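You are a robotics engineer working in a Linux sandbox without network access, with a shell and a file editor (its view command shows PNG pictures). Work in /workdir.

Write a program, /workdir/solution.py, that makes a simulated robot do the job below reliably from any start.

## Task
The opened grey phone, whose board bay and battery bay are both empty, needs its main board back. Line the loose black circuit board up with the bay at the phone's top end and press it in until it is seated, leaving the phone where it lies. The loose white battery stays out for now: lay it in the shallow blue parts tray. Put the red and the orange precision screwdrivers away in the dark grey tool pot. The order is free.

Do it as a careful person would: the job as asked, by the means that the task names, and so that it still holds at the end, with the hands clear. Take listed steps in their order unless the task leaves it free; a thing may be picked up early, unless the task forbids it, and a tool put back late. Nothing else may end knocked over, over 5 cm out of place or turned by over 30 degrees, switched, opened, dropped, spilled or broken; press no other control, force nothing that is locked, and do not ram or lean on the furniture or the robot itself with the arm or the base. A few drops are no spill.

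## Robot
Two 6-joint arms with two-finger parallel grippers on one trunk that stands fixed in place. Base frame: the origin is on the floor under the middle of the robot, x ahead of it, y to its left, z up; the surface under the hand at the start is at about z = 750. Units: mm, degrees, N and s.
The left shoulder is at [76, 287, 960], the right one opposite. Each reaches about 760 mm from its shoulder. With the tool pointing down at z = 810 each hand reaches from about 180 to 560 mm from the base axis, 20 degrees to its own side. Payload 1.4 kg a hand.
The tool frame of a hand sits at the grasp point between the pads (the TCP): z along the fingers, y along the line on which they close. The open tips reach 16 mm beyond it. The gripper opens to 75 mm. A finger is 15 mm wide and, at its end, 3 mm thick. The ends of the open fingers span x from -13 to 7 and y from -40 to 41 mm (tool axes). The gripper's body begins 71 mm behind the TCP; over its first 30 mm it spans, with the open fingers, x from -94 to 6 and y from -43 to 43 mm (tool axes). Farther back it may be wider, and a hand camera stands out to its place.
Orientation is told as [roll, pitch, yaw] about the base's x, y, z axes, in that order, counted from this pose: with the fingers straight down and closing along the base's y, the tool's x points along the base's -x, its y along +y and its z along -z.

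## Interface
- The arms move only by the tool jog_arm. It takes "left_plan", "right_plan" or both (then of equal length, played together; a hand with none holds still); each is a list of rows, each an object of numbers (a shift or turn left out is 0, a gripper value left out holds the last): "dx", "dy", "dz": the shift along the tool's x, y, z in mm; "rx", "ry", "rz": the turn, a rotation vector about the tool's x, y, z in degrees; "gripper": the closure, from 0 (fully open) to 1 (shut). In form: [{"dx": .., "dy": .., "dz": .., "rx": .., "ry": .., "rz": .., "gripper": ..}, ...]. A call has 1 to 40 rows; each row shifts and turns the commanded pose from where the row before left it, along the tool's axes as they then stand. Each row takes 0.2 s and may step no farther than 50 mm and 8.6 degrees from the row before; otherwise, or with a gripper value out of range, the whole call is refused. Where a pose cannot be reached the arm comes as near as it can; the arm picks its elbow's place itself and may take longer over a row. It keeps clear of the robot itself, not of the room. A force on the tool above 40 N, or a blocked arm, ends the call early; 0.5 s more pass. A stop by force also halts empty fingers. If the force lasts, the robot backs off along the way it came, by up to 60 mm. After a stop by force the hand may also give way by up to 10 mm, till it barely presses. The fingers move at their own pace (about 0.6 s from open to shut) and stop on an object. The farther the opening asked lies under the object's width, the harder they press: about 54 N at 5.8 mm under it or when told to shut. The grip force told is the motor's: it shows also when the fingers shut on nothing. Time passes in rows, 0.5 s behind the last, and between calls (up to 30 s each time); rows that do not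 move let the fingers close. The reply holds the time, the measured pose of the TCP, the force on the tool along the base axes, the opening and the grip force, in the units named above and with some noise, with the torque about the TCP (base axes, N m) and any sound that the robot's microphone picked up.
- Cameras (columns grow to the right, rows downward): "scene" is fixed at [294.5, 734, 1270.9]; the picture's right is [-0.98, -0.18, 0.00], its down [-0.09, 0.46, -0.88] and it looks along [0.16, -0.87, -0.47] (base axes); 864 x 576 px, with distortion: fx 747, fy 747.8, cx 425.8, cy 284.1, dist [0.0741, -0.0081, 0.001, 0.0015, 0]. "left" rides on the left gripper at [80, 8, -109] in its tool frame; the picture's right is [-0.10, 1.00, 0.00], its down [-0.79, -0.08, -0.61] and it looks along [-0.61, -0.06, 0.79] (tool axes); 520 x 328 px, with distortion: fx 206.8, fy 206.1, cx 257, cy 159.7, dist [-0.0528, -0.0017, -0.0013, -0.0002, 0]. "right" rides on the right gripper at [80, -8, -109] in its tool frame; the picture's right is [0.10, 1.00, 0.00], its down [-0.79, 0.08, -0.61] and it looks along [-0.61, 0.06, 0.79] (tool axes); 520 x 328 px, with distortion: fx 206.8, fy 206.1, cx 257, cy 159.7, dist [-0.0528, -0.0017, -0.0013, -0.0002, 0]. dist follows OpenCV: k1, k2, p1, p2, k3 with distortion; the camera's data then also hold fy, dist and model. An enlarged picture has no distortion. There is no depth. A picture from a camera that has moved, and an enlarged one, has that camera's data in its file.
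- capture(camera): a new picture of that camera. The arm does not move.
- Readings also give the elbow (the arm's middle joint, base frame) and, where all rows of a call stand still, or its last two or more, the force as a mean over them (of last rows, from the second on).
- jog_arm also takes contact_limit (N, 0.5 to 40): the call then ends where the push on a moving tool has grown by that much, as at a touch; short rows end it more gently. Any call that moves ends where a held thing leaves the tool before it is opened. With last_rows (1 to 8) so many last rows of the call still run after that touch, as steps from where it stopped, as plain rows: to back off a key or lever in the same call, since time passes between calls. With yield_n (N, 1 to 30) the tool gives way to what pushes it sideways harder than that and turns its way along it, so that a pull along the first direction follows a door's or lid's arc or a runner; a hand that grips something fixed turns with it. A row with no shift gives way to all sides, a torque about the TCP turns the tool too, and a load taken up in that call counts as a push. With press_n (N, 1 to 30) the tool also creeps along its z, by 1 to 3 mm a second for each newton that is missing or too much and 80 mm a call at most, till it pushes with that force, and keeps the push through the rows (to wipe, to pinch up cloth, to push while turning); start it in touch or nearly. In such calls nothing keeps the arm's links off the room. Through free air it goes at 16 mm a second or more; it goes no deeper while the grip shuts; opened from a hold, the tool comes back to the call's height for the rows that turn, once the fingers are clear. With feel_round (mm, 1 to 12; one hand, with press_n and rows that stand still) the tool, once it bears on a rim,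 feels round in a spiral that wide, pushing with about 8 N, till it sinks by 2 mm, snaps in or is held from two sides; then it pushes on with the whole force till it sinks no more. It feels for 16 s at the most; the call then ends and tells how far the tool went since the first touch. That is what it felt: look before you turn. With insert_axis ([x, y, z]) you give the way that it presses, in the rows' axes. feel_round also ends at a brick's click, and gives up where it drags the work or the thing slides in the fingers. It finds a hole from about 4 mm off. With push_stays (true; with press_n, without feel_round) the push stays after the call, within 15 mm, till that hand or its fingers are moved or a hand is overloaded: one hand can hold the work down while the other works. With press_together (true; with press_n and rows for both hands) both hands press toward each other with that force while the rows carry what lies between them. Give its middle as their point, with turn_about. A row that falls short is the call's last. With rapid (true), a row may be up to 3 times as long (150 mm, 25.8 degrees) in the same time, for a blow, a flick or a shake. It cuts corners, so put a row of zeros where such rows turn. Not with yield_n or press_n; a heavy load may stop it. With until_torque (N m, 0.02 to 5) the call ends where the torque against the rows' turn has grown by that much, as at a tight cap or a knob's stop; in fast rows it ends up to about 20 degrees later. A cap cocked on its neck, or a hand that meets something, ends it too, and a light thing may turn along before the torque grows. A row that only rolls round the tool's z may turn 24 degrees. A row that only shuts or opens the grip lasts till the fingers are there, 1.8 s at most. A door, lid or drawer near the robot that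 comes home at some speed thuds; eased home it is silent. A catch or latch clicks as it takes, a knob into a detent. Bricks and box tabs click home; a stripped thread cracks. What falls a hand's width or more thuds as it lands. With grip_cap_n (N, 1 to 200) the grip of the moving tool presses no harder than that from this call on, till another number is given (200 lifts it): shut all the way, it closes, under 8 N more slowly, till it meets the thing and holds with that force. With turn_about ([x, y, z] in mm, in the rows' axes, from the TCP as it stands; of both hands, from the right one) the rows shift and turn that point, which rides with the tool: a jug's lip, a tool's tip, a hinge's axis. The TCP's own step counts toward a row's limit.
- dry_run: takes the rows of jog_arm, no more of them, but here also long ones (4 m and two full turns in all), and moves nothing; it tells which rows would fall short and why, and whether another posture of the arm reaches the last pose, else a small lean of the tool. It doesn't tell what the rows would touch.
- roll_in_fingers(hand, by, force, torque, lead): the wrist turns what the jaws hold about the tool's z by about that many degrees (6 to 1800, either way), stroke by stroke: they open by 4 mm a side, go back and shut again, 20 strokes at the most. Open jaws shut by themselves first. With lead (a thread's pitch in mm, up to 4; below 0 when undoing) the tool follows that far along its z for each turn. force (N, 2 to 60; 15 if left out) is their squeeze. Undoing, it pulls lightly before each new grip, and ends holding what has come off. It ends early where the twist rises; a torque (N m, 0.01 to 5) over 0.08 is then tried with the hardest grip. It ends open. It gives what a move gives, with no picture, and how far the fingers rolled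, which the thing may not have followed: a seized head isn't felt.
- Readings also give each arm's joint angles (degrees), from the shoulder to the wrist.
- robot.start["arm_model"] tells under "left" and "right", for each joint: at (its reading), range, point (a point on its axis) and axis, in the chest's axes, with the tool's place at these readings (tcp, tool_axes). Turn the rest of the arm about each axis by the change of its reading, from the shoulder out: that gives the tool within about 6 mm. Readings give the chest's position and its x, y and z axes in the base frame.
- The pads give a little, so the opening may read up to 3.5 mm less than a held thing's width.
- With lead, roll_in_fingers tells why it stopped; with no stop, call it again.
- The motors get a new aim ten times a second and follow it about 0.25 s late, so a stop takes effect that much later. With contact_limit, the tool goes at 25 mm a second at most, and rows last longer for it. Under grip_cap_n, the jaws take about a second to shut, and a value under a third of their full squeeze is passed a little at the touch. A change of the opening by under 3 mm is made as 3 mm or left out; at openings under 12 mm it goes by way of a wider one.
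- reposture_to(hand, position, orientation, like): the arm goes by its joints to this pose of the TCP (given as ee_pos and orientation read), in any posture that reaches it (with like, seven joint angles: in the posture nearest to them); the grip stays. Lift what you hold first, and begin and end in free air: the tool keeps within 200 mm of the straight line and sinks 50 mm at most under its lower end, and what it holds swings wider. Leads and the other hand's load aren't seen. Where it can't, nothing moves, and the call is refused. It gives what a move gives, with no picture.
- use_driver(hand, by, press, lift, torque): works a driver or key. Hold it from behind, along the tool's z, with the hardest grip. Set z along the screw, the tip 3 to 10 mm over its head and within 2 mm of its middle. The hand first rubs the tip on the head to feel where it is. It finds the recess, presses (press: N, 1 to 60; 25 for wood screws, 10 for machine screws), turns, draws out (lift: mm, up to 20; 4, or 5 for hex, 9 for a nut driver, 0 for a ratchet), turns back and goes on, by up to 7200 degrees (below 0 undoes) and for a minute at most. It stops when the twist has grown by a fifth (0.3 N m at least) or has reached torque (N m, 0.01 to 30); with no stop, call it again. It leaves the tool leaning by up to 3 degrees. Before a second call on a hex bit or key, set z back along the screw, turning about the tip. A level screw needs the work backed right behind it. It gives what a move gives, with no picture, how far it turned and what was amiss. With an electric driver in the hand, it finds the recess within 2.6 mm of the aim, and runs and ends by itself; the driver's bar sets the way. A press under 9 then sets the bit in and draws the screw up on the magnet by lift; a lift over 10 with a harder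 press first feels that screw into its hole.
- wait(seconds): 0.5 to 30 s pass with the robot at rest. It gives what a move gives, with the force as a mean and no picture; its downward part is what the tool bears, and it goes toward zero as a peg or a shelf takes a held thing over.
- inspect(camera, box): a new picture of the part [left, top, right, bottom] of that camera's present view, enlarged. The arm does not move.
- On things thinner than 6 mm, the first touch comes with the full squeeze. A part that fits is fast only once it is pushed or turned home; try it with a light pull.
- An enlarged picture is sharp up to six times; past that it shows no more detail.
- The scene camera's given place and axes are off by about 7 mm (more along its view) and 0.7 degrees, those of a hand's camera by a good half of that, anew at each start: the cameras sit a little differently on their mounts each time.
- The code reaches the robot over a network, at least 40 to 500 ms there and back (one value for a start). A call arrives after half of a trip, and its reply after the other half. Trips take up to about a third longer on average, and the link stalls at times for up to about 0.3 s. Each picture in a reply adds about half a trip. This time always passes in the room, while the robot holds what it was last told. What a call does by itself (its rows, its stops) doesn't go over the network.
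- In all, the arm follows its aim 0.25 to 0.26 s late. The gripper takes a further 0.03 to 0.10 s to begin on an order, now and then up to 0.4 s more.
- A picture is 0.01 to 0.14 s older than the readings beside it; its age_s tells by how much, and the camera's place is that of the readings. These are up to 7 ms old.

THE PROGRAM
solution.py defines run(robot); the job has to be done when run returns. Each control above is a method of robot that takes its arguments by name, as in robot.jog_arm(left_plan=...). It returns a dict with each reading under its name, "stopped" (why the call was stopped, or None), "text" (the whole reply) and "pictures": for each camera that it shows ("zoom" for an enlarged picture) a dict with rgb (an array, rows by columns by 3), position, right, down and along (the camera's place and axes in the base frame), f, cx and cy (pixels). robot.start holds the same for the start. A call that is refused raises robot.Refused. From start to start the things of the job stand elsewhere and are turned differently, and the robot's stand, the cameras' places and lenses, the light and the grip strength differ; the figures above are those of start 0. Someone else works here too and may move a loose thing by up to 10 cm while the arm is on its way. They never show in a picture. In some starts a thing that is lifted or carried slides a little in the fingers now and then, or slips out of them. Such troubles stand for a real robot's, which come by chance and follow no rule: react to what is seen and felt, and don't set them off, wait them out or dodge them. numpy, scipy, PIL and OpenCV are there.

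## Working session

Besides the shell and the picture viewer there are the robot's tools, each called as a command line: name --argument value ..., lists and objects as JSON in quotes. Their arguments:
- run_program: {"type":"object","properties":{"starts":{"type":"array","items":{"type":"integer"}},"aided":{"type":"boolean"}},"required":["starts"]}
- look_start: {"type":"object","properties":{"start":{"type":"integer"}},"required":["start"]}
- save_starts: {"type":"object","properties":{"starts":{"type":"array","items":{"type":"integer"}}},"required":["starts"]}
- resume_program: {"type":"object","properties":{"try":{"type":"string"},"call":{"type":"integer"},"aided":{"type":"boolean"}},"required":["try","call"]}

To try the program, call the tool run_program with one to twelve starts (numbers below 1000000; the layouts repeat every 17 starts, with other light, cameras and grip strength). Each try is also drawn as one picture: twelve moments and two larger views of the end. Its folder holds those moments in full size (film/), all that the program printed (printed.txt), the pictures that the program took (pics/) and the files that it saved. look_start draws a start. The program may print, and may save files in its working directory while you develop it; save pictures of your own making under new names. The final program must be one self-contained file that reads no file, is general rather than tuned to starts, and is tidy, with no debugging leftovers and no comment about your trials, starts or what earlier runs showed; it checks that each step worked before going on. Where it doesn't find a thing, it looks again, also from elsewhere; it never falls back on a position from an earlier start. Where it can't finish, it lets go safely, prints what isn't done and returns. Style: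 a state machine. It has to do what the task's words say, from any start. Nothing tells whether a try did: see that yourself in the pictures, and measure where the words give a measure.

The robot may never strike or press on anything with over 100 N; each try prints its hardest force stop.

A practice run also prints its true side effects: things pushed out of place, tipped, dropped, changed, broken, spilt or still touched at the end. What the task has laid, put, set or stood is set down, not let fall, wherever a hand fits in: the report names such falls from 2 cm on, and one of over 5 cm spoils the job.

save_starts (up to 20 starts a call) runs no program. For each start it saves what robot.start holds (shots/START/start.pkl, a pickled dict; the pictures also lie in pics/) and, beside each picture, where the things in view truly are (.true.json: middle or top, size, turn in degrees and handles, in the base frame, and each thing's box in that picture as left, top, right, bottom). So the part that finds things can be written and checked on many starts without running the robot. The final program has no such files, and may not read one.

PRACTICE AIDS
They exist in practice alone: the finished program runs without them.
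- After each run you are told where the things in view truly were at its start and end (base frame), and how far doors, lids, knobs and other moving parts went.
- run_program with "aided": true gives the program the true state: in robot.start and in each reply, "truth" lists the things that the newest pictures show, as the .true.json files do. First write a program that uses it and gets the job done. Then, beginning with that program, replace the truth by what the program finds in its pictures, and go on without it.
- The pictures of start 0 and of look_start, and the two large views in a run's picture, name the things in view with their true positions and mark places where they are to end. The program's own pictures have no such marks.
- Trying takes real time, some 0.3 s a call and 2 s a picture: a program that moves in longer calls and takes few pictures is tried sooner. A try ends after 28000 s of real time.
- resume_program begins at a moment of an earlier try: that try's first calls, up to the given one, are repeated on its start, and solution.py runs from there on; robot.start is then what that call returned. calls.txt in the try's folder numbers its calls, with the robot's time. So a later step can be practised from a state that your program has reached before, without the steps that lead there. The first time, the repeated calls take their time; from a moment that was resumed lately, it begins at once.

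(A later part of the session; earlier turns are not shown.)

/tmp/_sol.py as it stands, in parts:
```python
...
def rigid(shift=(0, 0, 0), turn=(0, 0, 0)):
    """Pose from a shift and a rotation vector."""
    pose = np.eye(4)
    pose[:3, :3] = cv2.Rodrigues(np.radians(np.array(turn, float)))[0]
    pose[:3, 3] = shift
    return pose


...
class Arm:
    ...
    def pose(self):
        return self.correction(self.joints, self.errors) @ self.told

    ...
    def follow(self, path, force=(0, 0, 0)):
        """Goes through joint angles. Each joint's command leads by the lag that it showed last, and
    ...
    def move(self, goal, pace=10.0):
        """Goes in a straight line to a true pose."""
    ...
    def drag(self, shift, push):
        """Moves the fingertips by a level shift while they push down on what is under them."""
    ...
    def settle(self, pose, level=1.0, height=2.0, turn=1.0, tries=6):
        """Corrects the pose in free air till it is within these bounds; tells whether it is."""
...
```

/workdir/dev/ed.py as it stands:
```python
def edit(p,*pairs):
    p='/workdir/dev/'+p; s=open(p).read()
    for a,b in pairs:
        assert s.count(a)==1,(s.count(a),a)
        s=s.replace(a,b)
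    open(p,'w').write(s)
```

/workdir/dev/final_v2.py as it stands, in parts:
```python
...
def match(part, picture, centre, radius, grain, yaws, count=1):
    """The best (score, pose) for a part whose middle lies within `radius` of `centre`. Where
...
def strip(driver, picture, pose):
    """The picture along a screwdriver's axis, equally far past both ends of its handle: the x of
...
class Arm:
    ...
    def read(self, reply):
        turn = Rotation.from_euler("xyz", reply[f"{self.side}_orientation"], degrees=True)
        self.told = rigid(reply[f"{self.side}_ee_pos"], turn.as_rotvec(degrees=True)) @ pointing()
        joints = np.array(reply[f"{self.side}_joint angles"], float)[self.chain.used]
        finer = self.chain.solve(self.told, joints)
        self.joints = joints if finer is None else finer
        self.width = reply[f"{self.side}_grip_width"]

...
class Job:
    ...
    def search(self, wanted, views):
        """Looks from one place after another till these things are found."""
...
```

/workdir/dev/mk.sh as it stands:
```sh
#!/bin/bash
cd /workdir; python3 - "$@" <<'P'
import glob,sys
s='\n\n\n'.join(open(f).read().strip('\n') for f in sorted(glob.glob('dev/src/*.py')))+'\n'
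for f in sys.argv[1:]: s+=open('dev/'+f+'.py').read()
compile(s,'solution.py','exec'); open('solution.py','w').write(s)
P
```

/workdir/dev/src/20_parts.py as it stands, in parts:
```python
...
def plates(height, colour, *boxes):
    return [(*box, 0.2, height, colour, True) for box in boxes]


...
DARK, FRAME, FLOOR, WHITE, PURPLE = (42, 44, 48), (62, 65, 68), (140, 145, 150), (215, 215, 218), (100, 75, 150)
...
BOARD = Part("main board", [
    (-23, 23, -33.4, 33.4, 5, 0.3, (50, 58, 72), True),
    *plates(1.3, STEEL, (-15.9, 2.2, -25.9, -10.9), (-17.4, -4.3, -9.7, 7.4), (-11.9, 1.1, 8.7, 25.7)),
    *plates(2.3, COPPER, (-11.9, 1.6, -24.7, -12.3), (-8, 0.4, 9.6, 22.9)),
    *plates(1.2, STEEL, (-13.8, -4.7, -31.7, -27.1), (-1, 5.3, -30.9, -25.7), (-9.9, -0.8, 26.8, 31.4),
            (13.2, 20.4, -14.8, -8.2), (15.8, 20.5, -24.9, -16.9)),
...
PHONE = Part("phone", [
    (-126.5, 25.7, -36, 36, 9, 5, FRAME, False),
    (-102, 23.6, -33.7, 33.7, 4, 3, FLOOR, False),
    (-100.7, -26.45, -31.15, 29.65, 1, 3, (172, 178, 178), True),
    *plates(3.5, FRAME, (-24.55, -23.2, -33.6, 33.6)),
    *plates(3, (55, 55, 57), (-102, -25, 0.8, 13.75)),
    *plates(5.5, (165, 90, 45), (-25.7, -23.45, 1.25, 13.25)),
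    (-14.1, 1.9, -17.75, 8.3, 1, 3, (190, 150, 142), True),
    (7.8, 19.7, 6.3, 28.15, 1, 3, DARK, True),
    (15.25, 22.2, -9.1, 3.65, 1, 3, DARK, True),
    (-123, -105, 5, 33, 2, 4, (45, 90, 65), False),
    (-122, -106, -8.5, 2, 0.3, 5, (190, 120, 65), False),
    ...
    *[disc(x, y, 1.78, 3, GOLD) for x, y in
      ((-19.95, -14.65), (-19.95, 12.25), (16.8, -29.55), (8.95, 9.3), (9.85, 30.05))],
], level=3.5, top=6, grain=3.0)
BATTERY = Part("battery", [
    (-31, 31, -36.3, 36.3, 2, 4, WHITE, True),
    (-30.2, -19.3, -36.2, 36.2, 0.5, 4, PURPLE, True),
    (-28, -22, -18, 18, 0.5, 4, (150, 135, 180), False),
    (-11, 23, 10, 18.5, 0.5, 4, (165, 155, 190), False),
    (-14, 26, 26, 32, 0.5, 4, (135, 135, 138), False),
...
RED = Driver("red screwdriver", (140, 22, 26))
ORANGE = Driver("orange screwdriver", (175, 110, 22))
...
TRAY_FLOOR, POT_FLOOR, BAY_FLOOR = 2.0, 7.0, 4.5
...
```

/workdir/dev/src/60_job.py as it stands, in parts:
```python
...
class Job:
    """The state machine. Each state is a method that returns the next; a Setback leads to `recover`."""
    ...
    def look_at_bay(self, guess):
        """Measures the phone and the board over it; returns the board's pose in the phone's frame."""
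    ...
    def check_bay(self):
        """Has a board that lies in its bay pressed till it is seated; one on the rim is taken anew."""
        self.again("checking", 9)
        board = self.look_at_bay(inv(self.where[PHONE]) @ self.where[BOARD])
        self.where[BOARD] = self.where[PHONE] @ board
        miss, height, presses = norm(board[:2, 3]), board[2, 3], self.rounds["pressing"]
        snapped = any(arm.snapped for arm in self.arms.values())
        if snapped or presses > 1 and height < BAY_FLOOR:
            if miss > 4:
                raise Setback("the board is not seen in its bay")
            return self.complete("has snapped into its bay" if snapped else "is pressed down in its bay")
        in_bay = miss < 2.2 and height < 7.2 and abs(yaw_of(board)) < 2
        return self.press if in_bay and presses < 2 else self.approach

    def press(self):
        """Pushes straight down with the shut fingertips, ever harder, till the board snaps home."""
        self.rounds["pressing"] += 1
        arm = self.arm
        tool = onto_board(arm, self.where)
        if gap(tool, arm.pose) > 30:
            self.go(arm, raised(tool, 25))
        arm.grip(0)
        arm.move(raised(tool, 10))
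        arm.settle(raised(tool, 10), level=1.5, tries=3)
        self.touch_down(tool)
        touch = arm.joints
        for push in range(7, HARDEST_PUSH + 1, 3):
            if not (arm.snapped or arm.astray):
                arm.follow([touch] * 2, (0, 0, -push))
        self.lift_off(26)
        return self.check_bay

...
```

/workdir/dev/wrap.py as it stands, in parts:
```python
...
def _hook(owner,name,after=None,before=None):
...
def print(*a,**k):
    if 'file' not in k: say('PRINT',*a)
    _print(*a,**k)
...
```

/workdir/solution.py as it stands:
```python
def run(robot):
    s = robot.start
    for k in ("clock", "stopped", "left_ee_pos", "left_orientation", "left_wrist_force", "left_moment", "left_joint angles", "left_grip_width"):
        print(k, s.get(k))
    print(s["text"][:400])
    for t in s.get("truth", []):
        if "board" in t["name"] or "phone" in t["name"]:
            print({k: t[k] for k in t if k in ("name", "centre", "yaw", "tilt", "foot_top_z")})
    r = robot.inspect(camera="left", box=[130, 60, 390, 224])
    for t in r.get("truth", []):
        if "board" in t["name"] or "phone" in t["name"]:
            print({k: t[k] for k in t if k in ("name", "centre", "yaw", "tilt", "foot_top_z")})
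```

resume_program --try "034_start310" --call 193 --aided true

```text
start 310: the program ran to its end; ended at 203 s after 1 calls; force stops 0; side effects: phone board is still touched; picture: runs/040_start310/film.png
truly, at the start (base frame, mm): red precision screwdriver middle [499.0, 256.0, 754.0], turned -90.0 degrees; grey tool pot middle [734.0, 286.0, 790.0], turned 53.0 degrees; orange precision screwdriver middle [614.0, -21.0, 755.0], turned -8.0 degrees; white phone battery middle [630.0, -99.0, 752.0], turned 0.0 degrees; blue parts tray top [533.0, -227.0, 752.0], turned -140.0 degrees; opened grey phone middle [432.0, 20.0, 753.0], turned -90.0 degrees; loudspeaker module middle [368.0, 0.0, 754.0], turned -90.0 degrees; blue parts tray middle [533.0, -227.0, 758.0], turned -137.0 degrees
truly, at the end (base frame, mm): red precision screwdriver middle [499.0, 256.0, 754.0], turned -90.0 degrees; grey tool pot middle [734.0, 286.0, 790.0], turned 53.0 degrees; orange precision screwdriver middle [614.0, -21.0, 755.0], turned -8.0 degrees; white phone battery middle [630.0, -99.0, 752.0], turned 0.0 degrees; blue parts tray top [533.0, -227.0, 752.0], turned -140.0 degrees; opened grey phone middle [431.0, 21.0, 753.0], turned -89.0 degrees; black main board middle [481.0, 22.0, 755.0], turned -90.0 degrees; loudspeaker module middle [367.0, 0.0, 754.0], turned -89.0 degrees; blue parts tray middle [533.0, -227.0, 758.0], turned -137.0 degrees; used tissue wad middle [796.0, -51.0, 753.0]; green main board middle [816.0, -150.0, 755.0], turned 112.0 degrees; short side strap middle [722.0, -309.0, 757.0]; opened black phone middle [859.0, -133.0, 753.0], turned 112.0 degrees; blue pry stick middle [873.0, 165.0, 753.0], turned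 -120.0 degrees; fingerprint sensor middle [893.0, -36.0, 751.0], turned -65.0 degrees; black phone battery middle [869.0, -129.0, 755.0], turned 112.0 degrees
clock 203.3
stopped None
left_ee_pos [481.2, 15.4, 776.6]
left_orientation [-1.4, -15.0, -31.7]
left_wrist_force [-10.5, 6.1, 4.5]
left_moment [-0.04, -0.01, 0.0]
left_joint angles [33.6, 59.4, 0.0, 61.5, 44.0, 89.1, 1.8]
left_grip_width 0.0
clock: 203.3
left_ee_pos: [481.2, 15.4, 776.6]
left_orientation: [-1.4, -15.0, -31.7]
left_wrist_force: [-10.5, 6.1, 4.5]
left_moment: [-0.04, -0.01, 0.0]
left_grip_width: 0.0
left_finger_force: 43.8
left_joint angles: [33.6, 59.4, 0.0, 61.5, 44.0, 89.1, 1.8]
left_elbow: [266.1, 163.0, 1094.1]
right_ee_pos: [203.4, -502.0, 1013.1]
right_orientation: [2.1, -8.4, -60.1]
right_wrist_force: [-0.3, 0.4
{'name': 'white phone battery', 'centre': [630.0, -99.0, 752.0], 'yaw': 0.0, 'tilt': 0, 'foot_top_z': [750.0, 754.0]}
{'name': 'opened grey phone', 'centre': [431.0, 21.0, 753.0], 'yaw': -89.0, 'tilt': 0, 'foot_top_z': [750.0, 756.0]}
{'name': 'black main board', 'centre': [481.0, 22.0, 755.0], 'yaw': -90.0, 'tilt': 0, 'foot_top_z': [753.0, 757.0]}
{'name': 'green main board', 'centre': [816.0, -150.0, 755.0], 'yaw': 112.0, 'tilt': 0, 'foot_top_z': [753.0, 756.0]}
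{'name': 'opened black phone', 'centre': [859.0, -133.0, 753.0], 'yaw': 112.0, 'tilt': 0, 'foot_top_z': [750.0, 756.0]}
{'name': 'black phone battery', 'centre': [869.0, -129.0, 755.0], 'yaw': 112.0, 'tilt': 0, 'foot_top_z': [753.0, 758.0]}
{'name': 'white phone battery', 'centre': [630.0, -99.0, 752.0], 'yaw': 0.0, 'tilt': 0, 'foot_top_z': [750.0, 754.0]}
{'name': 'opened grey phone', 'centre': [431.0, 21.0, 753.0], 'yaw': -89.0, 'tilt': 0, 'foot_top_z': [750.0, 756.0]}
{'name': 'black main board', 'centre': [481.0, 22.0, 755.0], 'yaw': -90.0, 'tilt': 0, 'foot_top_z': [753.0, 757.0]}
{'name': 'green main board', 'centre': [816.0, -150.0, 755.0], 'yaw': 112.0, 'tilt': 0, 'foot_top_z': [753.0, 756.0]}
{'name': 'opened black phone', 'centre': [859.0, -133.0, 753.0], 'yaw': 112.0, 'tilt': 0, 'foot_top_z': [750.0, 756.0]}
{'name': 'black phone battery', 'centre': [869.0, -129.0, 755.0], 'yaw': 112.0, 'tilt': 0, 'foot_top_z': [753.0, 758.0]}
```

```bash
cd /workdir && cp dev/final_v2.py solution.py && ls runs/*/dev.txt | wc -l && python3 - <<'E'
import glob,re
for f in sorted(glob.glob('runs/0[23]*/dev.txt')):
    L=open(f).read().split('\n')
    out=[]
    for i,l in enumerate(L):
        if re.match(r' *\d+ PRESS',l):
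            prev=[x for x in L[:i] if '  bay ' in x]
            b=prev[-1] if prev else ''
            m=re.search(r'bay \[(.*?)\].*\(array\(\[(.*?)\]\), (.*?), (\d+), (.*)\)',b)
            nxt=[]
            for x in L[i+1:]:
                if re.match(r' *\d+ [A-Z_]{4,}',x): break
                if '!!' in x: nxt.append(('snap' if 'snap' in x else 'stop')+x.split(',')[-1].strip(' ]'))
            out.append((m[1] if m else re.sub(r'.*bay ','',b)[:36], (re.sub(' +','',m[2]),m[4]) if m else '', nxt))
    for o in out: print(f.split('/')[1][:12],*o)
E
```

```text
99
020_start48 0.7 -0.4 5.4 | -0.1 -1.6 -0.0 ('0.,0.,3.', '0') ['snap17.2']
020_start49 0.4 -0.5 5.7 | -3.5 -1.7 0.4 ('0.,3.,3.', '0') ['snap17.1']
020_start55 -0.5 -0.1 4.7 | -0.5 3.0 0.5 ('-3.,1.,3.', '3') ['stop2.2']
020_start55 -1.4 -0.3 5.8 | -0.0 0.2 0.4 ('0.,0.,3.', '0') ['snap16.7']
020_start62 0.8 -0.3 5.3 | 0.0 -0.3 -1.2 ('-1.,7.,3.', '0') ['snap25.1']
022_start51 0.6 -0.5 5.4 | -0.3 -2.0 0.1 ('0.,0.,3.', '0') ['snap11.5']
022_start52 0.2 -0.5 5.3 | -0.1 -0.4 0.2 ('0.,0.,3.', '0') ['snap18.4']
022_start53 0.4 -0.4 5.4 | 0.2 -1.6 0.2 ('0.,0.,3.', '0') ['snap23.8']
022_start54 0.7 -0.4 5.5 | -0.1 -1.7 0.0 ('0.,1.,3.', '0') ['snap21.0']
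022_start56 0.8 -0.8 5.2 | -0.3 -0.6 -0.1 ('0.,0.,3.', '0') ['snap22.9']
022_start57 0.8 -0.5 5.6 | 0.1 -1.7 -0.0 ('0.,1.,3.', '0') ['snap23.0']
023_start52 0.8 -0.5 5.3 | -0.4 -1.4 -0.6 ('0.,1.,3.', '0') ['snap17.4']
023_start53 0.6 -0.9 5.4 | 0.3 -1.4 0.0 ('0.,-1.,3.', '0') ['snap19.7']
023_start58 0.8 -0.5 5.4 | -0.0 -1.6 -0.1 ('0.,1.,3.', '0') ['snap17.4']
023_start59 0.8 -0.6 5.4 | -0.2 -1.4 -0.3 ('0.,0.,3.', '0') ['snap16.8']
023_start60 0.9 -0.7 5.5 | 0.1 -1.9 0.2 ('0.,0.,3.', '0') ['snap14.1']
023_start61 1.0 -0.5 5.3 | 0.1 -0.7 -0.4 ('0.,0.,3.', '0') ['snap19.3']
024_start47 0.6 -0.4 5.8 | 0.4 -2.2 0.3 ('0.,0.,3.', '0') ['snap24.7']
024_start48 0.7 -0.5 5.5 | 0.2 -0.8 0.0 ('0.,0.,3.', '0') ['snap13.7']
024_start49 0.7 -0.9 5.4 | 0.4 -2.1 0.1 ('0.,0.,3.', '0') ['snap17.3']
024_start50 0.9 -0.3 5.2 | -0.1 -0.2 0.1 ('0.,0.,3.', '0') ['snap11.0']
024_start55 0.4 -0.1 5.4 | 0.0 -0.3 0.5 ('0.,1.,3.', '0') ['snap18.9']
024_start62 0.8 -0.5 5.4 | 0.0 -1.0 0.1 ('0.,0.,3.', '0') ['snap26.9']
025_start47 0.7 -0.4 5.3 | -0.2 -0.5 -0.6 ('0.,1.,3.', '0') ['snap24.5']
025_start63 0.8 -0.8 5.4 | -0.3 -0.7 -0.2 ('0.,0.,3.', '0') ['snap13.3']
025_start64 0.8 -0.7 5.3 | 0.1 -1.6 0.3 ('0.,0.,3.', '0') ['snap25.3']
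025_start65 1.1 -0.6 5.3 | -0.0 -1.5 0.1 ('0.,0.,3.', '0') ['snap15.2']
026_start72 1.0 -0.5 5.4 | 0.0 -1.7 0.4 ('0.,0.,3.', '0') ['snap19.5']
026_start79 0.6 -0.4 5.2 | -0.1 -1.8 0.3 ('0.,0.,3.', '0') ['snap13.5']
026_start80 0.9 -0.6 5.3 | -0.2 -0.2 -0.1 ('0.,0.,3.', '0') ['snap22.5']
026_start81 0.7 -0.5 5.3 | -0.0 -0.4 -0.1 ('0.,0.,3.', '0') ['snap15.2']
026_start82 0.5 -0.7 5.7 | 0.2 -1.4 -0.2 ('0.,0.,3.', '0') ['snap25.0']
026_start83 0.5 -0.5 5.6 | -0.0 -2.0 0.0 ('0.,0.,3.', '0') ['snap19.3']
026_start84 0.8 -0.5 5.3 | 0.1 -1.4 0.1 ('0.,0.,3.', '0') ['snap22.1']
027_start100 0.9 -0.6 5.3 | -0.3 -0.6 -0.7 ('1.,1.,3.', '0') ['snap14.3']
027_start101 0.6 -0.5 5.4 | 0.0 -0.9 -0.2 ('0.,0.,3.', '0') ['snap19.7']
027_start102 0.4 -0.4 5.3 | 0.0 -0.1 -0.0 ('0.,0.,3.', '0') ['snap23.1']
027_start103 0.6 -0.6 5.3 | -0.3 -2.1 -0.2 ('0.,0.,3.', '0') ['snap24.3']
027_start104 1.1 -0.7 5.3 | 0.2 -1.4 0.2 ('0.,0.,3.', '0') ['snap25.0']
027_start105 0.8 -0.9 5.3 | -0.2 -0.8 -0.3 ('0.,0.,3.', '0') ['snap16.7']
027_start106 0.9 -0.9 5.3 | -0.1 -1.7 -0.3 ('0.,0.,3.', '0') ['snap13.9']
027_start107 0.7 -0.7 5.2 | -3.7 0.0 0.2 ('0.,0.,3.', '0') ['snap13.5']
027_start108 0.7 -0.6 5.1 | -0.4 -0.1 -1.1 ('0.,0.,3.', '0') ['snap18.3']
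027_start109 0.9 -0.4 5.3 | -0.1 -1.3 0.1 ('0.,0.,3.', '0') ['snap21.3']
029_start204 0.4 -0.3 5.4 | 0.2 -2.2 0.2 ('0.,1.,3.', '0') ['snap23.2']
029_start209 0.7 -0.7 5.2 | -3.8 0.1 0.4 ('0.,1.,3.', '0') ['snap21.4']
030_start204 0.8 -0.6 5.6 | -0.2 -1.6 -0.1 ('0.,0.,3.', '0') ['snap25.7']
030_start208 0.8 -0.1 5.3 | -0.1 -1.6 0.5 ('0.,1.,3.', '0') ['snap13.9']
030_start209 0.8 -0.2 5.1 | -0.6 -0.4 -0.0 ('0.,0.,3.', '0') ['snap20.6']
031_start212 0.6 -0.6 5.2 | -0.2 -0.1 -0.0 ('0.,0.,3.', '0') ['snap16.5']
031_start213 0.7 -0.3 5.5 | -0.1 -1.9 -0.1 ('0.,0.,3.', '0') ['snap17.2']
031_start214 0.9 -0.6 5.4 | 0.2 -1.5 0.0 ('0.,0.,3.', '0') ['snap15.1']
031_start215 0.9 -0.4 5.2 | -0.1 -1.4 0.0 ('0.,0.,3.', '0') ['snap25.3']
031_start216 0.9 -0.7 5.5 | -0.1 -1.4 -0.1 ('0.,0.,3.', '0') ['snap17.5']
031_start217 0.6 -0.7 5.5 | 0.3 -1.2 -0.2 ('0.,0.,3.', '0') ['snap21.5']
031_start218 0.5 -0.6 5.5 | 0.3 -1.7 0.3 ('0.,0.,3.', '0') ['snap15.8']
031_start219 0.9 -0.8 5.3 | -0.0 -0.7 -0.0 ('0.,0.,3.', '0') ['snap20.1']
031_start220 0.5 -0.5 5.3 | -0.2 -0.8 -0.0 ('0.,0.,3.', '0') ['snap24.6']
031_start226 0.5 0.1 5.6 | -0.1 -0.5 -0.1 ('-1.,0.,3.', '0') ['snap14.8']
032_start221 0.4 -0.5 6.1 | 0.5 -2.2 0.3 ('0.,0.,3.', '0') ['snap17.0']
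032_start222 0.6 -0.5 5.2 | 0.1 -1.7 0.0 ('0.,0.,3.', '0') ['snap14.0']
032_start223 0.3 -0.6 5.4 | 0.1 -1.0 0.1 ('0.,0.,3.', '0') ['snap20.7']
032_start224 0.9 -0.5 5.3 | -0.1 -0.4 0.3 ('0.,0.,3.', '0') ['snap13.5']
032_start225 1.0 -0.4 5.3 | 0.3 -1.5 0.8 ('1.,0.,3.', '0') ['snap15.4']
032_start227 0.7 -0.4 5.4 | 0.0 -2.0 0.1 ('0.,0.,3.', '0') ['snap10.6']
032_start228 0.9 -0.5 5.3 | -0.2 -0.9 0.1 ('1.,0.,3.', '0') ['snap19.5']
032_start229 0.9 -0.8 5.3 | -0.1 -1.5 0.1 ('0.,-1.,3.', '0') ['snap13.9']
033_start224 0.7 -0.5 5.2 | -0.2 -0.3 -0.3 ('0.,0.,3.', '0') ['snap14.9']
033_start228 0.9 -0.6 5.4 | -0.3 -0.7 0.0 ('1.,0.,3.', '0') ['snap18.2']
033_start229 0.8 -0.8 5.6 | 0.3 -2.1 0.1 ('0.,0.,3.', '0') ['snap15.0']
036_start310 0.7 -0.5 5.4 | 0.2 -2.1 0.3 ('0.,0.,3.', '0') ['snap21.3']
```

```bash
cd /workdir && python3 - <<'E'
import glob,re,numpy as np
from collections import Counter
A=[];B=[];H=[]
for f in sorted(glob.glob('runs/0[23]*/dev.txt')):
    L=open(f).read().split('\n'); snapped=False; st=''
    last=None
    for l in L:
        m=re.match(r' *\d+ ([A-Z_]{4,})',l)
        if m and m[1]!='PRINT':
            if st=='LINE_UP' and last is not None and m[1]=='CHECK_BAY': H.append(last)
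            st=m[1]
        if 'snap' in l and '!!' in l: snapped=True
        m=re.search(r'  bay \[(.*?)\]',l)
        if m:
            v=[float(x) for x in m[1].replace('|','').split()]; last=v
            if st=='CHECK_BAY': (B if snapped else A).append(v)
for n,X in(('in hand',H),('before',A),('after',B)):
    X=np.array(X); print(n,len(X),np.median(X,0),X.std(0).round(2),np.percentile(X,[2,98],axis=0).round(1).tolist())
C=Counter()
for f in sorted(glob.glob('runs/*/printed.txt')):
    for l in open(f):
        if 'left the tool' in l or 'not in the fingers' in l: print(f.split('/')[1],l.strip()[:90])
E
cat dev/inj.py
```

```text
in hand 73 [ 0.  -0.1  9.2  0.1 -0.1  0. ] [0.36 0.37 0.76 0.17 0.19 0.21] [[-0.7, -0.8, 7.5, -0.4, -0.4, -0.5], [0.7, 0.7, 10.7, 0.4, 0.3, 0.5]]
before 103 [ 0.7 -0.5  5.4 -0.1 -1.2  0. ] [3.13 1.28 1.31 1.2  1.78 1.61] [[-4.6, -2.3, -0.2, -4.7, -4.7, -4.1], [9.2, 3.5, 6.8, 0.9, 3.4, 2.0]]
after 70 [ 0.7 -0.6  4.1 -0.5 -1.9 -0.2] [0.33 0.15 0.31 0.46 1.44 0.39] [[0.3, -0.7, 3.7, -1.0, -3.5, -1.1], [0.8, -0.0, 4.9, 0.3, 0.1, 0.7]]
012_start17 take: the red screwdriver is not in the fingers
012_start17 take: the battery is not in the fingers
016_start20 stand_in_pot: the red screwdriver is not in the fingers
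016_start20 take: stopped in row 6 (left hand): the held thing left the tool; the commanded pose is no
016_start21 lay_in_tray: stopped in row 9 (right hand): the held thing left the tool; the commanded po
016_start21 take: the battery is not in the fingers
018_start22 take: stopped in row 3 (left hand): the held thing left the tool; the commanded pose is no
018_start22 recover: the main board is not in the fingers
018_start22 take: the main board is not in the fingers
018_start22 take: the main board is not in the fingers
018_start22 take: the main board is not in the fingers
018_start22 take: the main board is not in the fingers
018_start22 take: the main board is not in the fingers
018_start23 take: stopped in row 6 (right hand): the held thing left the tool; the commanded pose is n
019_start46 line_up: stopped in row 1 (left hand): the held thing left the tool; the commanded pose is
020_start49 take: stopped in row 5 (right hand): the held thing left the tool; the commanded pose is n
020_start49 take: stopped in row 5 (right hand): the held thing left the tool; the commanded pose is n
020_start50 take: the main board is not in the fingers
020_start50 take: the main board is not in the fingers
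020_start50 take: the main board is not in the fingers
020_start50 take: the main board is not in the fingers
020_start50 take: the main board is not in the fingers
022_start57 lay_in_tray: stopped in row 6 (right hand): the held thing left the tool; the commanded po
023_start59 lay_in_tray: stopped in row 6 (right hand): the held thing left the tool; the commanded po
023_start61 lay_in_tray: stopped in row 11 (right hand): the held thing left the tool; the commanded p
026_start83 lay_in_tray: stopped in row 26 (right hand): the held thing left the tool; the commanded p
027_start102 lay_in_tray: stopped in row 12 (right hand): the held thing left the tool; the commanded p
027_start102 lay_in_tray: stopped in row 8 (right hand): the held thing left the tool; the commanded po
027_start108 lay_in_tray: stopped in row 12 (right hand): the held thing left the tool; the commanded p
027_start109 lay_in_tray: stopped in row 7 (right hand): the held thing left the tool; the commanded po
028_start200 line_up: stopped in row 1 (left hand): the held thing left the tool; the commanded pose is
028_start200 lay_in_tray: stopped in row 1 (right hand): the held thing left the tool; the commanded po
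028_start201 lay_in_tray: stopped in row 14 (right hand): the held thing left the tool; the commanded p
028_start206 line_up: stopped in row 7 (left hand): the held thing left the tool; the commanded pose is
028_start206 line_up: stopped in row 5 (left hand): the held thing left the tool; the commanded pose is
028_start209 lay_in_tray: stopped in row 6 (right hand): the held thing left the tool; the commanded po
029_start209 lay_in_tray: stopped in row 7 (right hand): the held thing left the tool; the commanded po
030_start209 lay_in_tray: stopped in row 7 (right hand): the held thing left the tool; the commanded po
032_start224 lay_in_tray: stopped in row 8 (right hand): the held thing left the tool; the commanded po
032_start229 line_up: stopped in row 8 (right hand): the held thing left the tool; the commanded pose i
032_start229 line_up: stopped in row 6 (right hand): the held thing left the tool; the commanded pose i
033_start224 lay_in_tray: stopped in row 15 (right hand): the held thing left the tool; the commanded p
034_start304 lay_in_tray: stopped in row 9 (right hand): the held thing left the tool; the commanded po
034_start306 take: stopped in row 5 (right hand): the held thing left the tool; the commanded pose is n
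034_start309 line_up: stopped in row 8 (left hand): the held thing left the tool; the commanded pose is
034_start309 lay_in_tray: stopped in row 9 (right hand): the held thing left the tool; the commanded po
034_start310 lay_in_tray: stopped in row 6 (right hand): the held thing left the tool; the commanded po


# ---------------------------------------------------------------- DEV ONLY: own test faults
_rng=[None]; _used=set()
KINDS=dict(B=['offset','high','far'],T=['rim','rim','way'],D=['beside','look','way'])
KINDS=dict(B=['offset','high','far','way'],T=['rim','way','way'],D=['look','way','way'])
_kind={}
def _drop(job,what):
    say('PRINT INJECT',what,job.part.name); _used.add(job.part)
    job.arm.play([{"gripper": float(np.clip(1-(job.arm.width+12)/WIDEST,0,1))},{},{}])
    job.arm.astray=True
    raise Setback('injected')
def _due(job,kind):
    if _rng[0] is None:
        _rng[0]=np.random.default_rng(int(abs(sum(job.robot.start['left_ee_pos'])+7*sum(job.robot.start['right_ee_pos']))*10))
        for p,k in ((BOARD,'B'),(BATTERY,'T'),(RED,'D'),(ORANGE,'D')): _kind[p]=_rng[0].choice(KINDS[k]) if KINDS[k] else None
    return job.held is not None and job.part not in _used and _kind[job.part]==kind
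def _dir(r): a=_rng[0].uniform(0,2*np.pi); return np.array([r*np.cos(a),r*np.sin(a),0])
def _shift(job,d,yaw=0):
    p=job.arm.pose; c=rigid(p[:3,3]); job.arm.move(rigid(d)@c@rigid(turn=(0,0,yaw))@inv(c)@p)
_rel=Job.release
def _release(job,spare):
    if job.part is BOARD and spare==11 and _due(job,'offset'):
        d=_dir(_rng[0].uniform(3,7))+(0,0,2); y=_rng[0].uniform(-4,4); _shift(job,d,y); _used.add(BOARD); say('PRINT INJECT offset',d,y)
    _rel(job,spare)
Job.release=_release
_bay=Job.look_at_bay
def _look(job,g):
    if _due(job,'high'): d=_dir(_rng[0].uniform(5,15)); _shift(job,d,_rng[0].uniform(-8,8)); _drop(job,('high',d))
    if _due(job,'far'): d=_dir(_rng[0].uniform(20,45)); _shift(job,d,_rng[0].uniform(-15,15)); _drop(job,('far',d))
    return _bay(job,g)
Job.look_at_bay=_look
_lay=Job.lay
def _l(job,pose):
    if job.part is BATTERY and job.plan.stop is None and _due(job,'rim'):
        d=_dir(_rng[0].uniform(20,45)); _shift(job,d-(0,0,10)); _drop(job,('rim',d))
    _lay(job,pose)
Job.lay=_l
_go=Job.go
def _g(job,arm,pose):
    if _due(job,'way'):
        p=between(arm.pose,pose,_rng[0].uniform(0.3,0.8)); p[2,3]=max(p[2,3],arm.pose[2,3]+25)
        try: _go(job,arm,p)
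        except Setback: pass
        else: _drop(job,'way')
    _go(job,arm,pose)
Job.go=_g
_hand=Job.look_in_hand
def _hh(job):
    if job.part in DRIVERS and job.arm.pose[2,3]>TABLE+90:
        if _due(job,'look'): _drop(job,'look')
        if _due(job,'beside'):
            a=into_pot(job.arm,job.held,job.things())[0]; d=-job.arm.outward(a)*_rng[0].uniform(45,70)+_dir(15)
            job.go(job.arm,rigid(d)@a); _drop(job,('beside',d))
    return _hand(job)
Job.look_in_hand=_hh
```

```bash
cd /workdir && python3 - <<'E'
import glob,re
for f in sorted(glob.glob('runs/0[23]*/dev.txt')):
    L=open(f).read().split('\n'); st=''; out=[]; 
    for l in L:
        m=re.match(r' *\d+ ([A-Z_]{4,}) ?(.*)',l)
        if m and m[1]!='PRINT': st=m[1]; part=m[2]
        if st and 'battery' in part:
            if ' plan ' in l:
                k=re.search(r"'(\w)\w+', Grasp\(cost=.*?yaw=(\d+), lean=(-?\d+)",l)
                if k: pl='%s l%s'%(k[1],k[3])
            if ' hand ' in l: 
                k=re.search(r'hand (\w).* w ([\d.]+) \[(.*?)\]',l); out.append((pl+' ' if st=='TAKE' else '')+k[1]+' w'+k[2]+' '+k[3].replace(' | ','|'))
            if 'PRINT' in l and ('left the tool' in l or 'INJECT' in l): out.append('**'+re.sub(r'.*PRINT ','',l)[:30])
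    if any('left the tool' in o or 'stopped' in o for o in out) or f.split('/')[1][:3] in('027',): print(f.split('/')[1],' ; '.join(out))
E
ls runs/03[0-3]*/log.pkl | wc -l
```

```text
020_start49 r l0 T w61.2 -0.2 0.4 -0.6|-1.8 -0.4 0.6 ; T w61.2 -0.4 0.1 -1.8|0.6 -1.1 0.3 ; **INJECT ('rim', array([-10.3,   ; r l0 T w61.6 -2.5 -1.7 1.7|-3.7 1.8 0.7 ; r l0 T w61.6 -2.6 -3.2 2.0|-3.8 2.5 0.8 ; **take: stopped in row 5 (right  ; **take: stopped in row 5 (right  ; r l0 T w61.6 -2.5 -1.4 1.7|-3.7 2.0 0.8 ; r l0 T w61.2 -0.5 -4.8 7.1|2.7 -0.9 -0.4
022_start57 r l0 T w61.4 0.1 -1.0 -1.1|-0.2 0.4 0.1 ; **lay_in_tray: stopped in row 6  ; r l0 T w61.1 -0.3 -2.2 -1.5|-1.0 -0.6 -0.7 ; T w61.1 -0.3 -2.0 -4.6|2.3 0.2 0.3
023_start59 r l0 T w61.0 -0.0 1.6 -1.3|-0.9 0.0 0.4 ; **lay_in_tray: stopped in row 6  ; r l0 T w61.0 -0.3 0.3 -1.7|-0.4 -0.5 -0.4 ; T w61.0 -0.4 0.6 -2.2|-0.3 -0.2 -0.1
023_start61 r l26 T w61.0 -0.3 0.6 -0.7|-0.3 -0.3 0.4 ; **lay_in_tray: stopped in row 11 ; r l0 T w61.0 -0.1 -0.3 -1.3|-0.4 -0.1 -0.2 ; T w61.0 -0.4 0.1 -2.1|0.2 -0.1 -0.1
026_start83 r l0 T w61.1 -0.1 0.9 -0.5|-1.0 -0.3 -0.4 ; **lay_in_tray: stopped in row 26 ; r l0 T w61.1 -0.3 -1.1 -2.8|-0.3 -1.3 0.4 ; T w61.1 -0.3 -2.3 -2.4|1.1 -1.9 0.1
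027_start100 r l0 T w61.0 -0.2 2.1 -0.6|-0.8 -0.3 -0.1 ; T w61.0 -0.5 2.8 -1.8|-0.1 -0.7 -0.2
027_start101 r l0 T w61.1 -0.1 -0.5 -1.1|-1.0 0.1 0.3 ; T w61.1 -0.4 -0.2 -1.6|-0.6 -0.5 -0.1
027_start102 r l0 T w61.1 -0.1 1.1 -3.8|-1.5 -0.1 -0.0 ; **lay_in_tray: stopped in row 12 ; r l0 T w61.4 -0.5 -0.1 -2.2|-0.2 0.6 -0.2 ; **lay_in_tray: stopped in row 8 
027_start103 r l0 T w61.2 -0.6 -0.3 -2.2|-0.1 -0.7 -0.4 ; T w61.2 -0.5 -0.6 -1.6|-0.6 -0.5 -0.3
027_start104 r l20 T w61.2 -0.1 -2.2 -0.3|1.6 -0.4 -0.4 ; T w61.2 -0.2 0.7 -1.3|0.3 0.1 0.3
027_start105 r l0 T w61.0 -0.5 -1.3 -2.4|0.3 -0.4 -0.1 ; T w61.0 -0.4 -1.5 -2.2|0.3 -0.4 -0.1
027_start106 r l7 T w61.1 -0.3 -0.9 -2.0|-0.5 -0.4 -0.2 ; T w61.1 -0.3 -1.0 -1.9|-0.6 -0.4 -0.2
027_start107 r l0 T w61.1 -0.0 -0.6 -1.3|-0.7 -0.1 0.4 ; T w61.1 -0.4 -0.4 -1.8|-0.2 -0.9 0.0
027_start108 r l0 T w61.2 -0.4 -0.8 -1.4|-1.1 -0.2 -0.3 ; **lay_in_tray: stopped in row 12 ; r l0 T w61.4 -0.5 -2.4 -1.9|1.0 -0.8 -0.6 ; T w61.4 -0.5 -2.4 -2.0|1.1 -0.8 -0.5
027_start109 r l0 T w61.2 -0.3 -2.2 -2.0|-1.3 0.2 0.3 ; **lay_in_tray: stopped in row 7  ; r l0 T w61.2 -0.4 -1.6 -1.7|-0.6 -0.5 -0.0 ; T w61.2 -0.4 -1.4 -2.0|-0.4 -0.6 -0.2
029_start209 r l0 T w61.1 -0.2 -0.2 -1.0|-0.9 -0.3 -0.1 ; **lay_in_tray: stopped in row 7 
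030_start209 r l0 T w61.1 -0.1 -0.1 -0.7|-1.0 -0.2 0.1 ; **lay_in_tray: stopped in row 7  ; r l0 T w61.4 -0.4 0.2 -0.0|-0.1 -0.3 -0.2 ; T w61.4 -0.4 0.2 -0.0|-0.4 -0.6 -0.1
032_start224 r l0 T w61.3 -0.5 -1.1 -2.6|1.0 -0.9 -0.9 ; **lay_in_tray: stopped in row 8  ; r l0 T w61.4 -0.4 -0.6 2.1|-2.3 -1.4 -0.3 ; T w61.4 -0.3 -0.3 -0.6|0.4 -1.1 -0.3 ; **INJECT ('rim', array([-17.1, - ; r l0 T w61.2 -0.3 0.3 -3.9|0.4 0.7 -0.2 ; T w61.2 -0.4 0.2 -3.9|0.4 0.9 -0.0
033_start224 r l0 T w61.3 -0.5 -1.8 -2.9|2.2 -0.3 -0.2 ; **lay_in_tray: stopped in row 15
0ls: cannot access 'runs/03[0-3]*/log.pkl': No such file or directory
```

```bash
cd /workdir/dev && cat ed.py && python3 - <<'E'
from ed import edit
edit('src/20_parts.py',
("""    (-100.7, -26.45, -31.15, 29.65, 1, 3, (172, 178, 178), True),
    *plates(3.5, FRAME, (-24.55, -23.2, -33.6, 33.6)),
    *plates(3, (55, 55, 57), (-102, -25, 0.8, 13.75)),
    *plates(5.5, (165, 90, 45), (-25.7, -23.45, 1.25, 13.25)),
    (-14.1, 1.9, -17.75, 8.3, 1, 3, (190, 150, 142), True),
    (7.8, 19.7, 6.3, 28.15, 1, 3, DARK, True),
    (15.25, 22.2, -9.1, 3.65, 1, 3, DARK, True),
""","""    (-101.4, -27.15, -30.6, 30.2, 1, 3, (172, 178, 178), True),
    *plates(3.5, FRAME, (-25.25, -23.9, -33.6, 33.6)),
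    *plates(3, (55, 55, 57), (-102, -25.7, 1.35, 14.3)),
    *plates(5.5, (165, 90, 45), (-26.4, -24.15, 1.8, 13.8)),
    (-14.8, 1.2, -17.2, 8.85, 1, 3, (190, 150, 142), True),
    (7.1, 19, 6.85, 28.7, 1, 3, DARK, True),
    (14.55, 21.5, -8.55, 4.2, 1, 3, DARK, True),
"""),
("((-19.95, -14.65), (-19.95, 12.25), (16.8, -29.55), (8.95, 9.3), (9.85, 30.05))","((-20.65, -14.1), (-20.65, 12.8), (16.1, -29), (8.25, 9.85), (9.15, 30.6))"))
edit('src/60_job.py',
("if snapped or presses > 1 and height < BAY_FLOOR:","if snapped or presses > 1 and miss < 0.8 and height < BAY_FLOOR:"),
('''ever harder, till the board snaps home."""''','''ever harder, till the board snaps home. A
        board that lies off the bay's middle is first slid there."""'''),
("""        touch = arm.joints
        for push in range(7, HARDEST_PUSH + 1, 3):
            if not (arm.snapped or arm.astray):
                arm.follow([touch] * 2, (0, 0, -push))
""","""        to_middle = (self.where[PHONE] - self.where[BOARD])[:3, 3] * (1, 1, 0)
        if norm(to_middle) > 0.9:
            arm.drag(to_middle * (1 + 1 / norm(to_middle)), 3)
        touch = arm.joints
        try:
            for push in range(7, HARDEST_PUSH + 1, 3):
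                if not (arm.snapped or arm.astray):
                    arm.follow([touch] * 2, (0, 0, -push))
        except Setback as stop:
            print(f"the push has ended: {stop}")
"""))
E
cat > inj2.py <<'E'


# ---------------------------------------------------------------- DEV ONLY: board misplaced on purpose, board task alone
_once=[]
_rel=Job.release
def _release(job,spare):
    if job.part is BOARD and spare==11 and not _once:
        _once.append(1)
        rng=np.random.default_rng(int(abs(sum(job.robot.start['left_ee_pos'])+7*sum(job.robot.start['right_ee_pos']))*10))
        a=np.radians(rng.choice([180,180,180,150,210,0,90,270])); r=rng.uniform(2.0,3.6)
        d=np.array([r*np.cos(a),r*np.sin(a),0]); say('PRINT INJECT offset',d)
        goal=rigid(job.where[PHONE][:3,:3]@d)@job.arm.pose
        job.arm.move(goal); job.arm.settle(goal,level=0.4,height=1.2,turn=0.6,tries=10)
        job.look_at_bay(inv(job.where[PHONE])@job.arm.pose@job.held)
    _rel(job,spare)
Job.release=_release
_hook(Arm,'drag',lambda r,a,s,p:say('  slid',s,(a.pose-LAST['p0'])[:3,3]),lambda a,s,p:LAST.update(p0=a.pose))
_init=Job.__init__
def _i(job,robot): _init(job,robot); job.done|={RED,ORANGE,BATTERY}
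Job.__init__=_i
E
cd .. && dev/mk.sh wrap inj2 && wc -l solution.py
```

```text
def edit(p,*pairs):
    p='/workdir/dev/'+p; s=open(p).read()
    for a,b in pairs:
        assert s.count(a)==1,(s.count(a),a)
        s=s.replace(a,b)
    open(p,'w').write(s)
2073 solution.py
```

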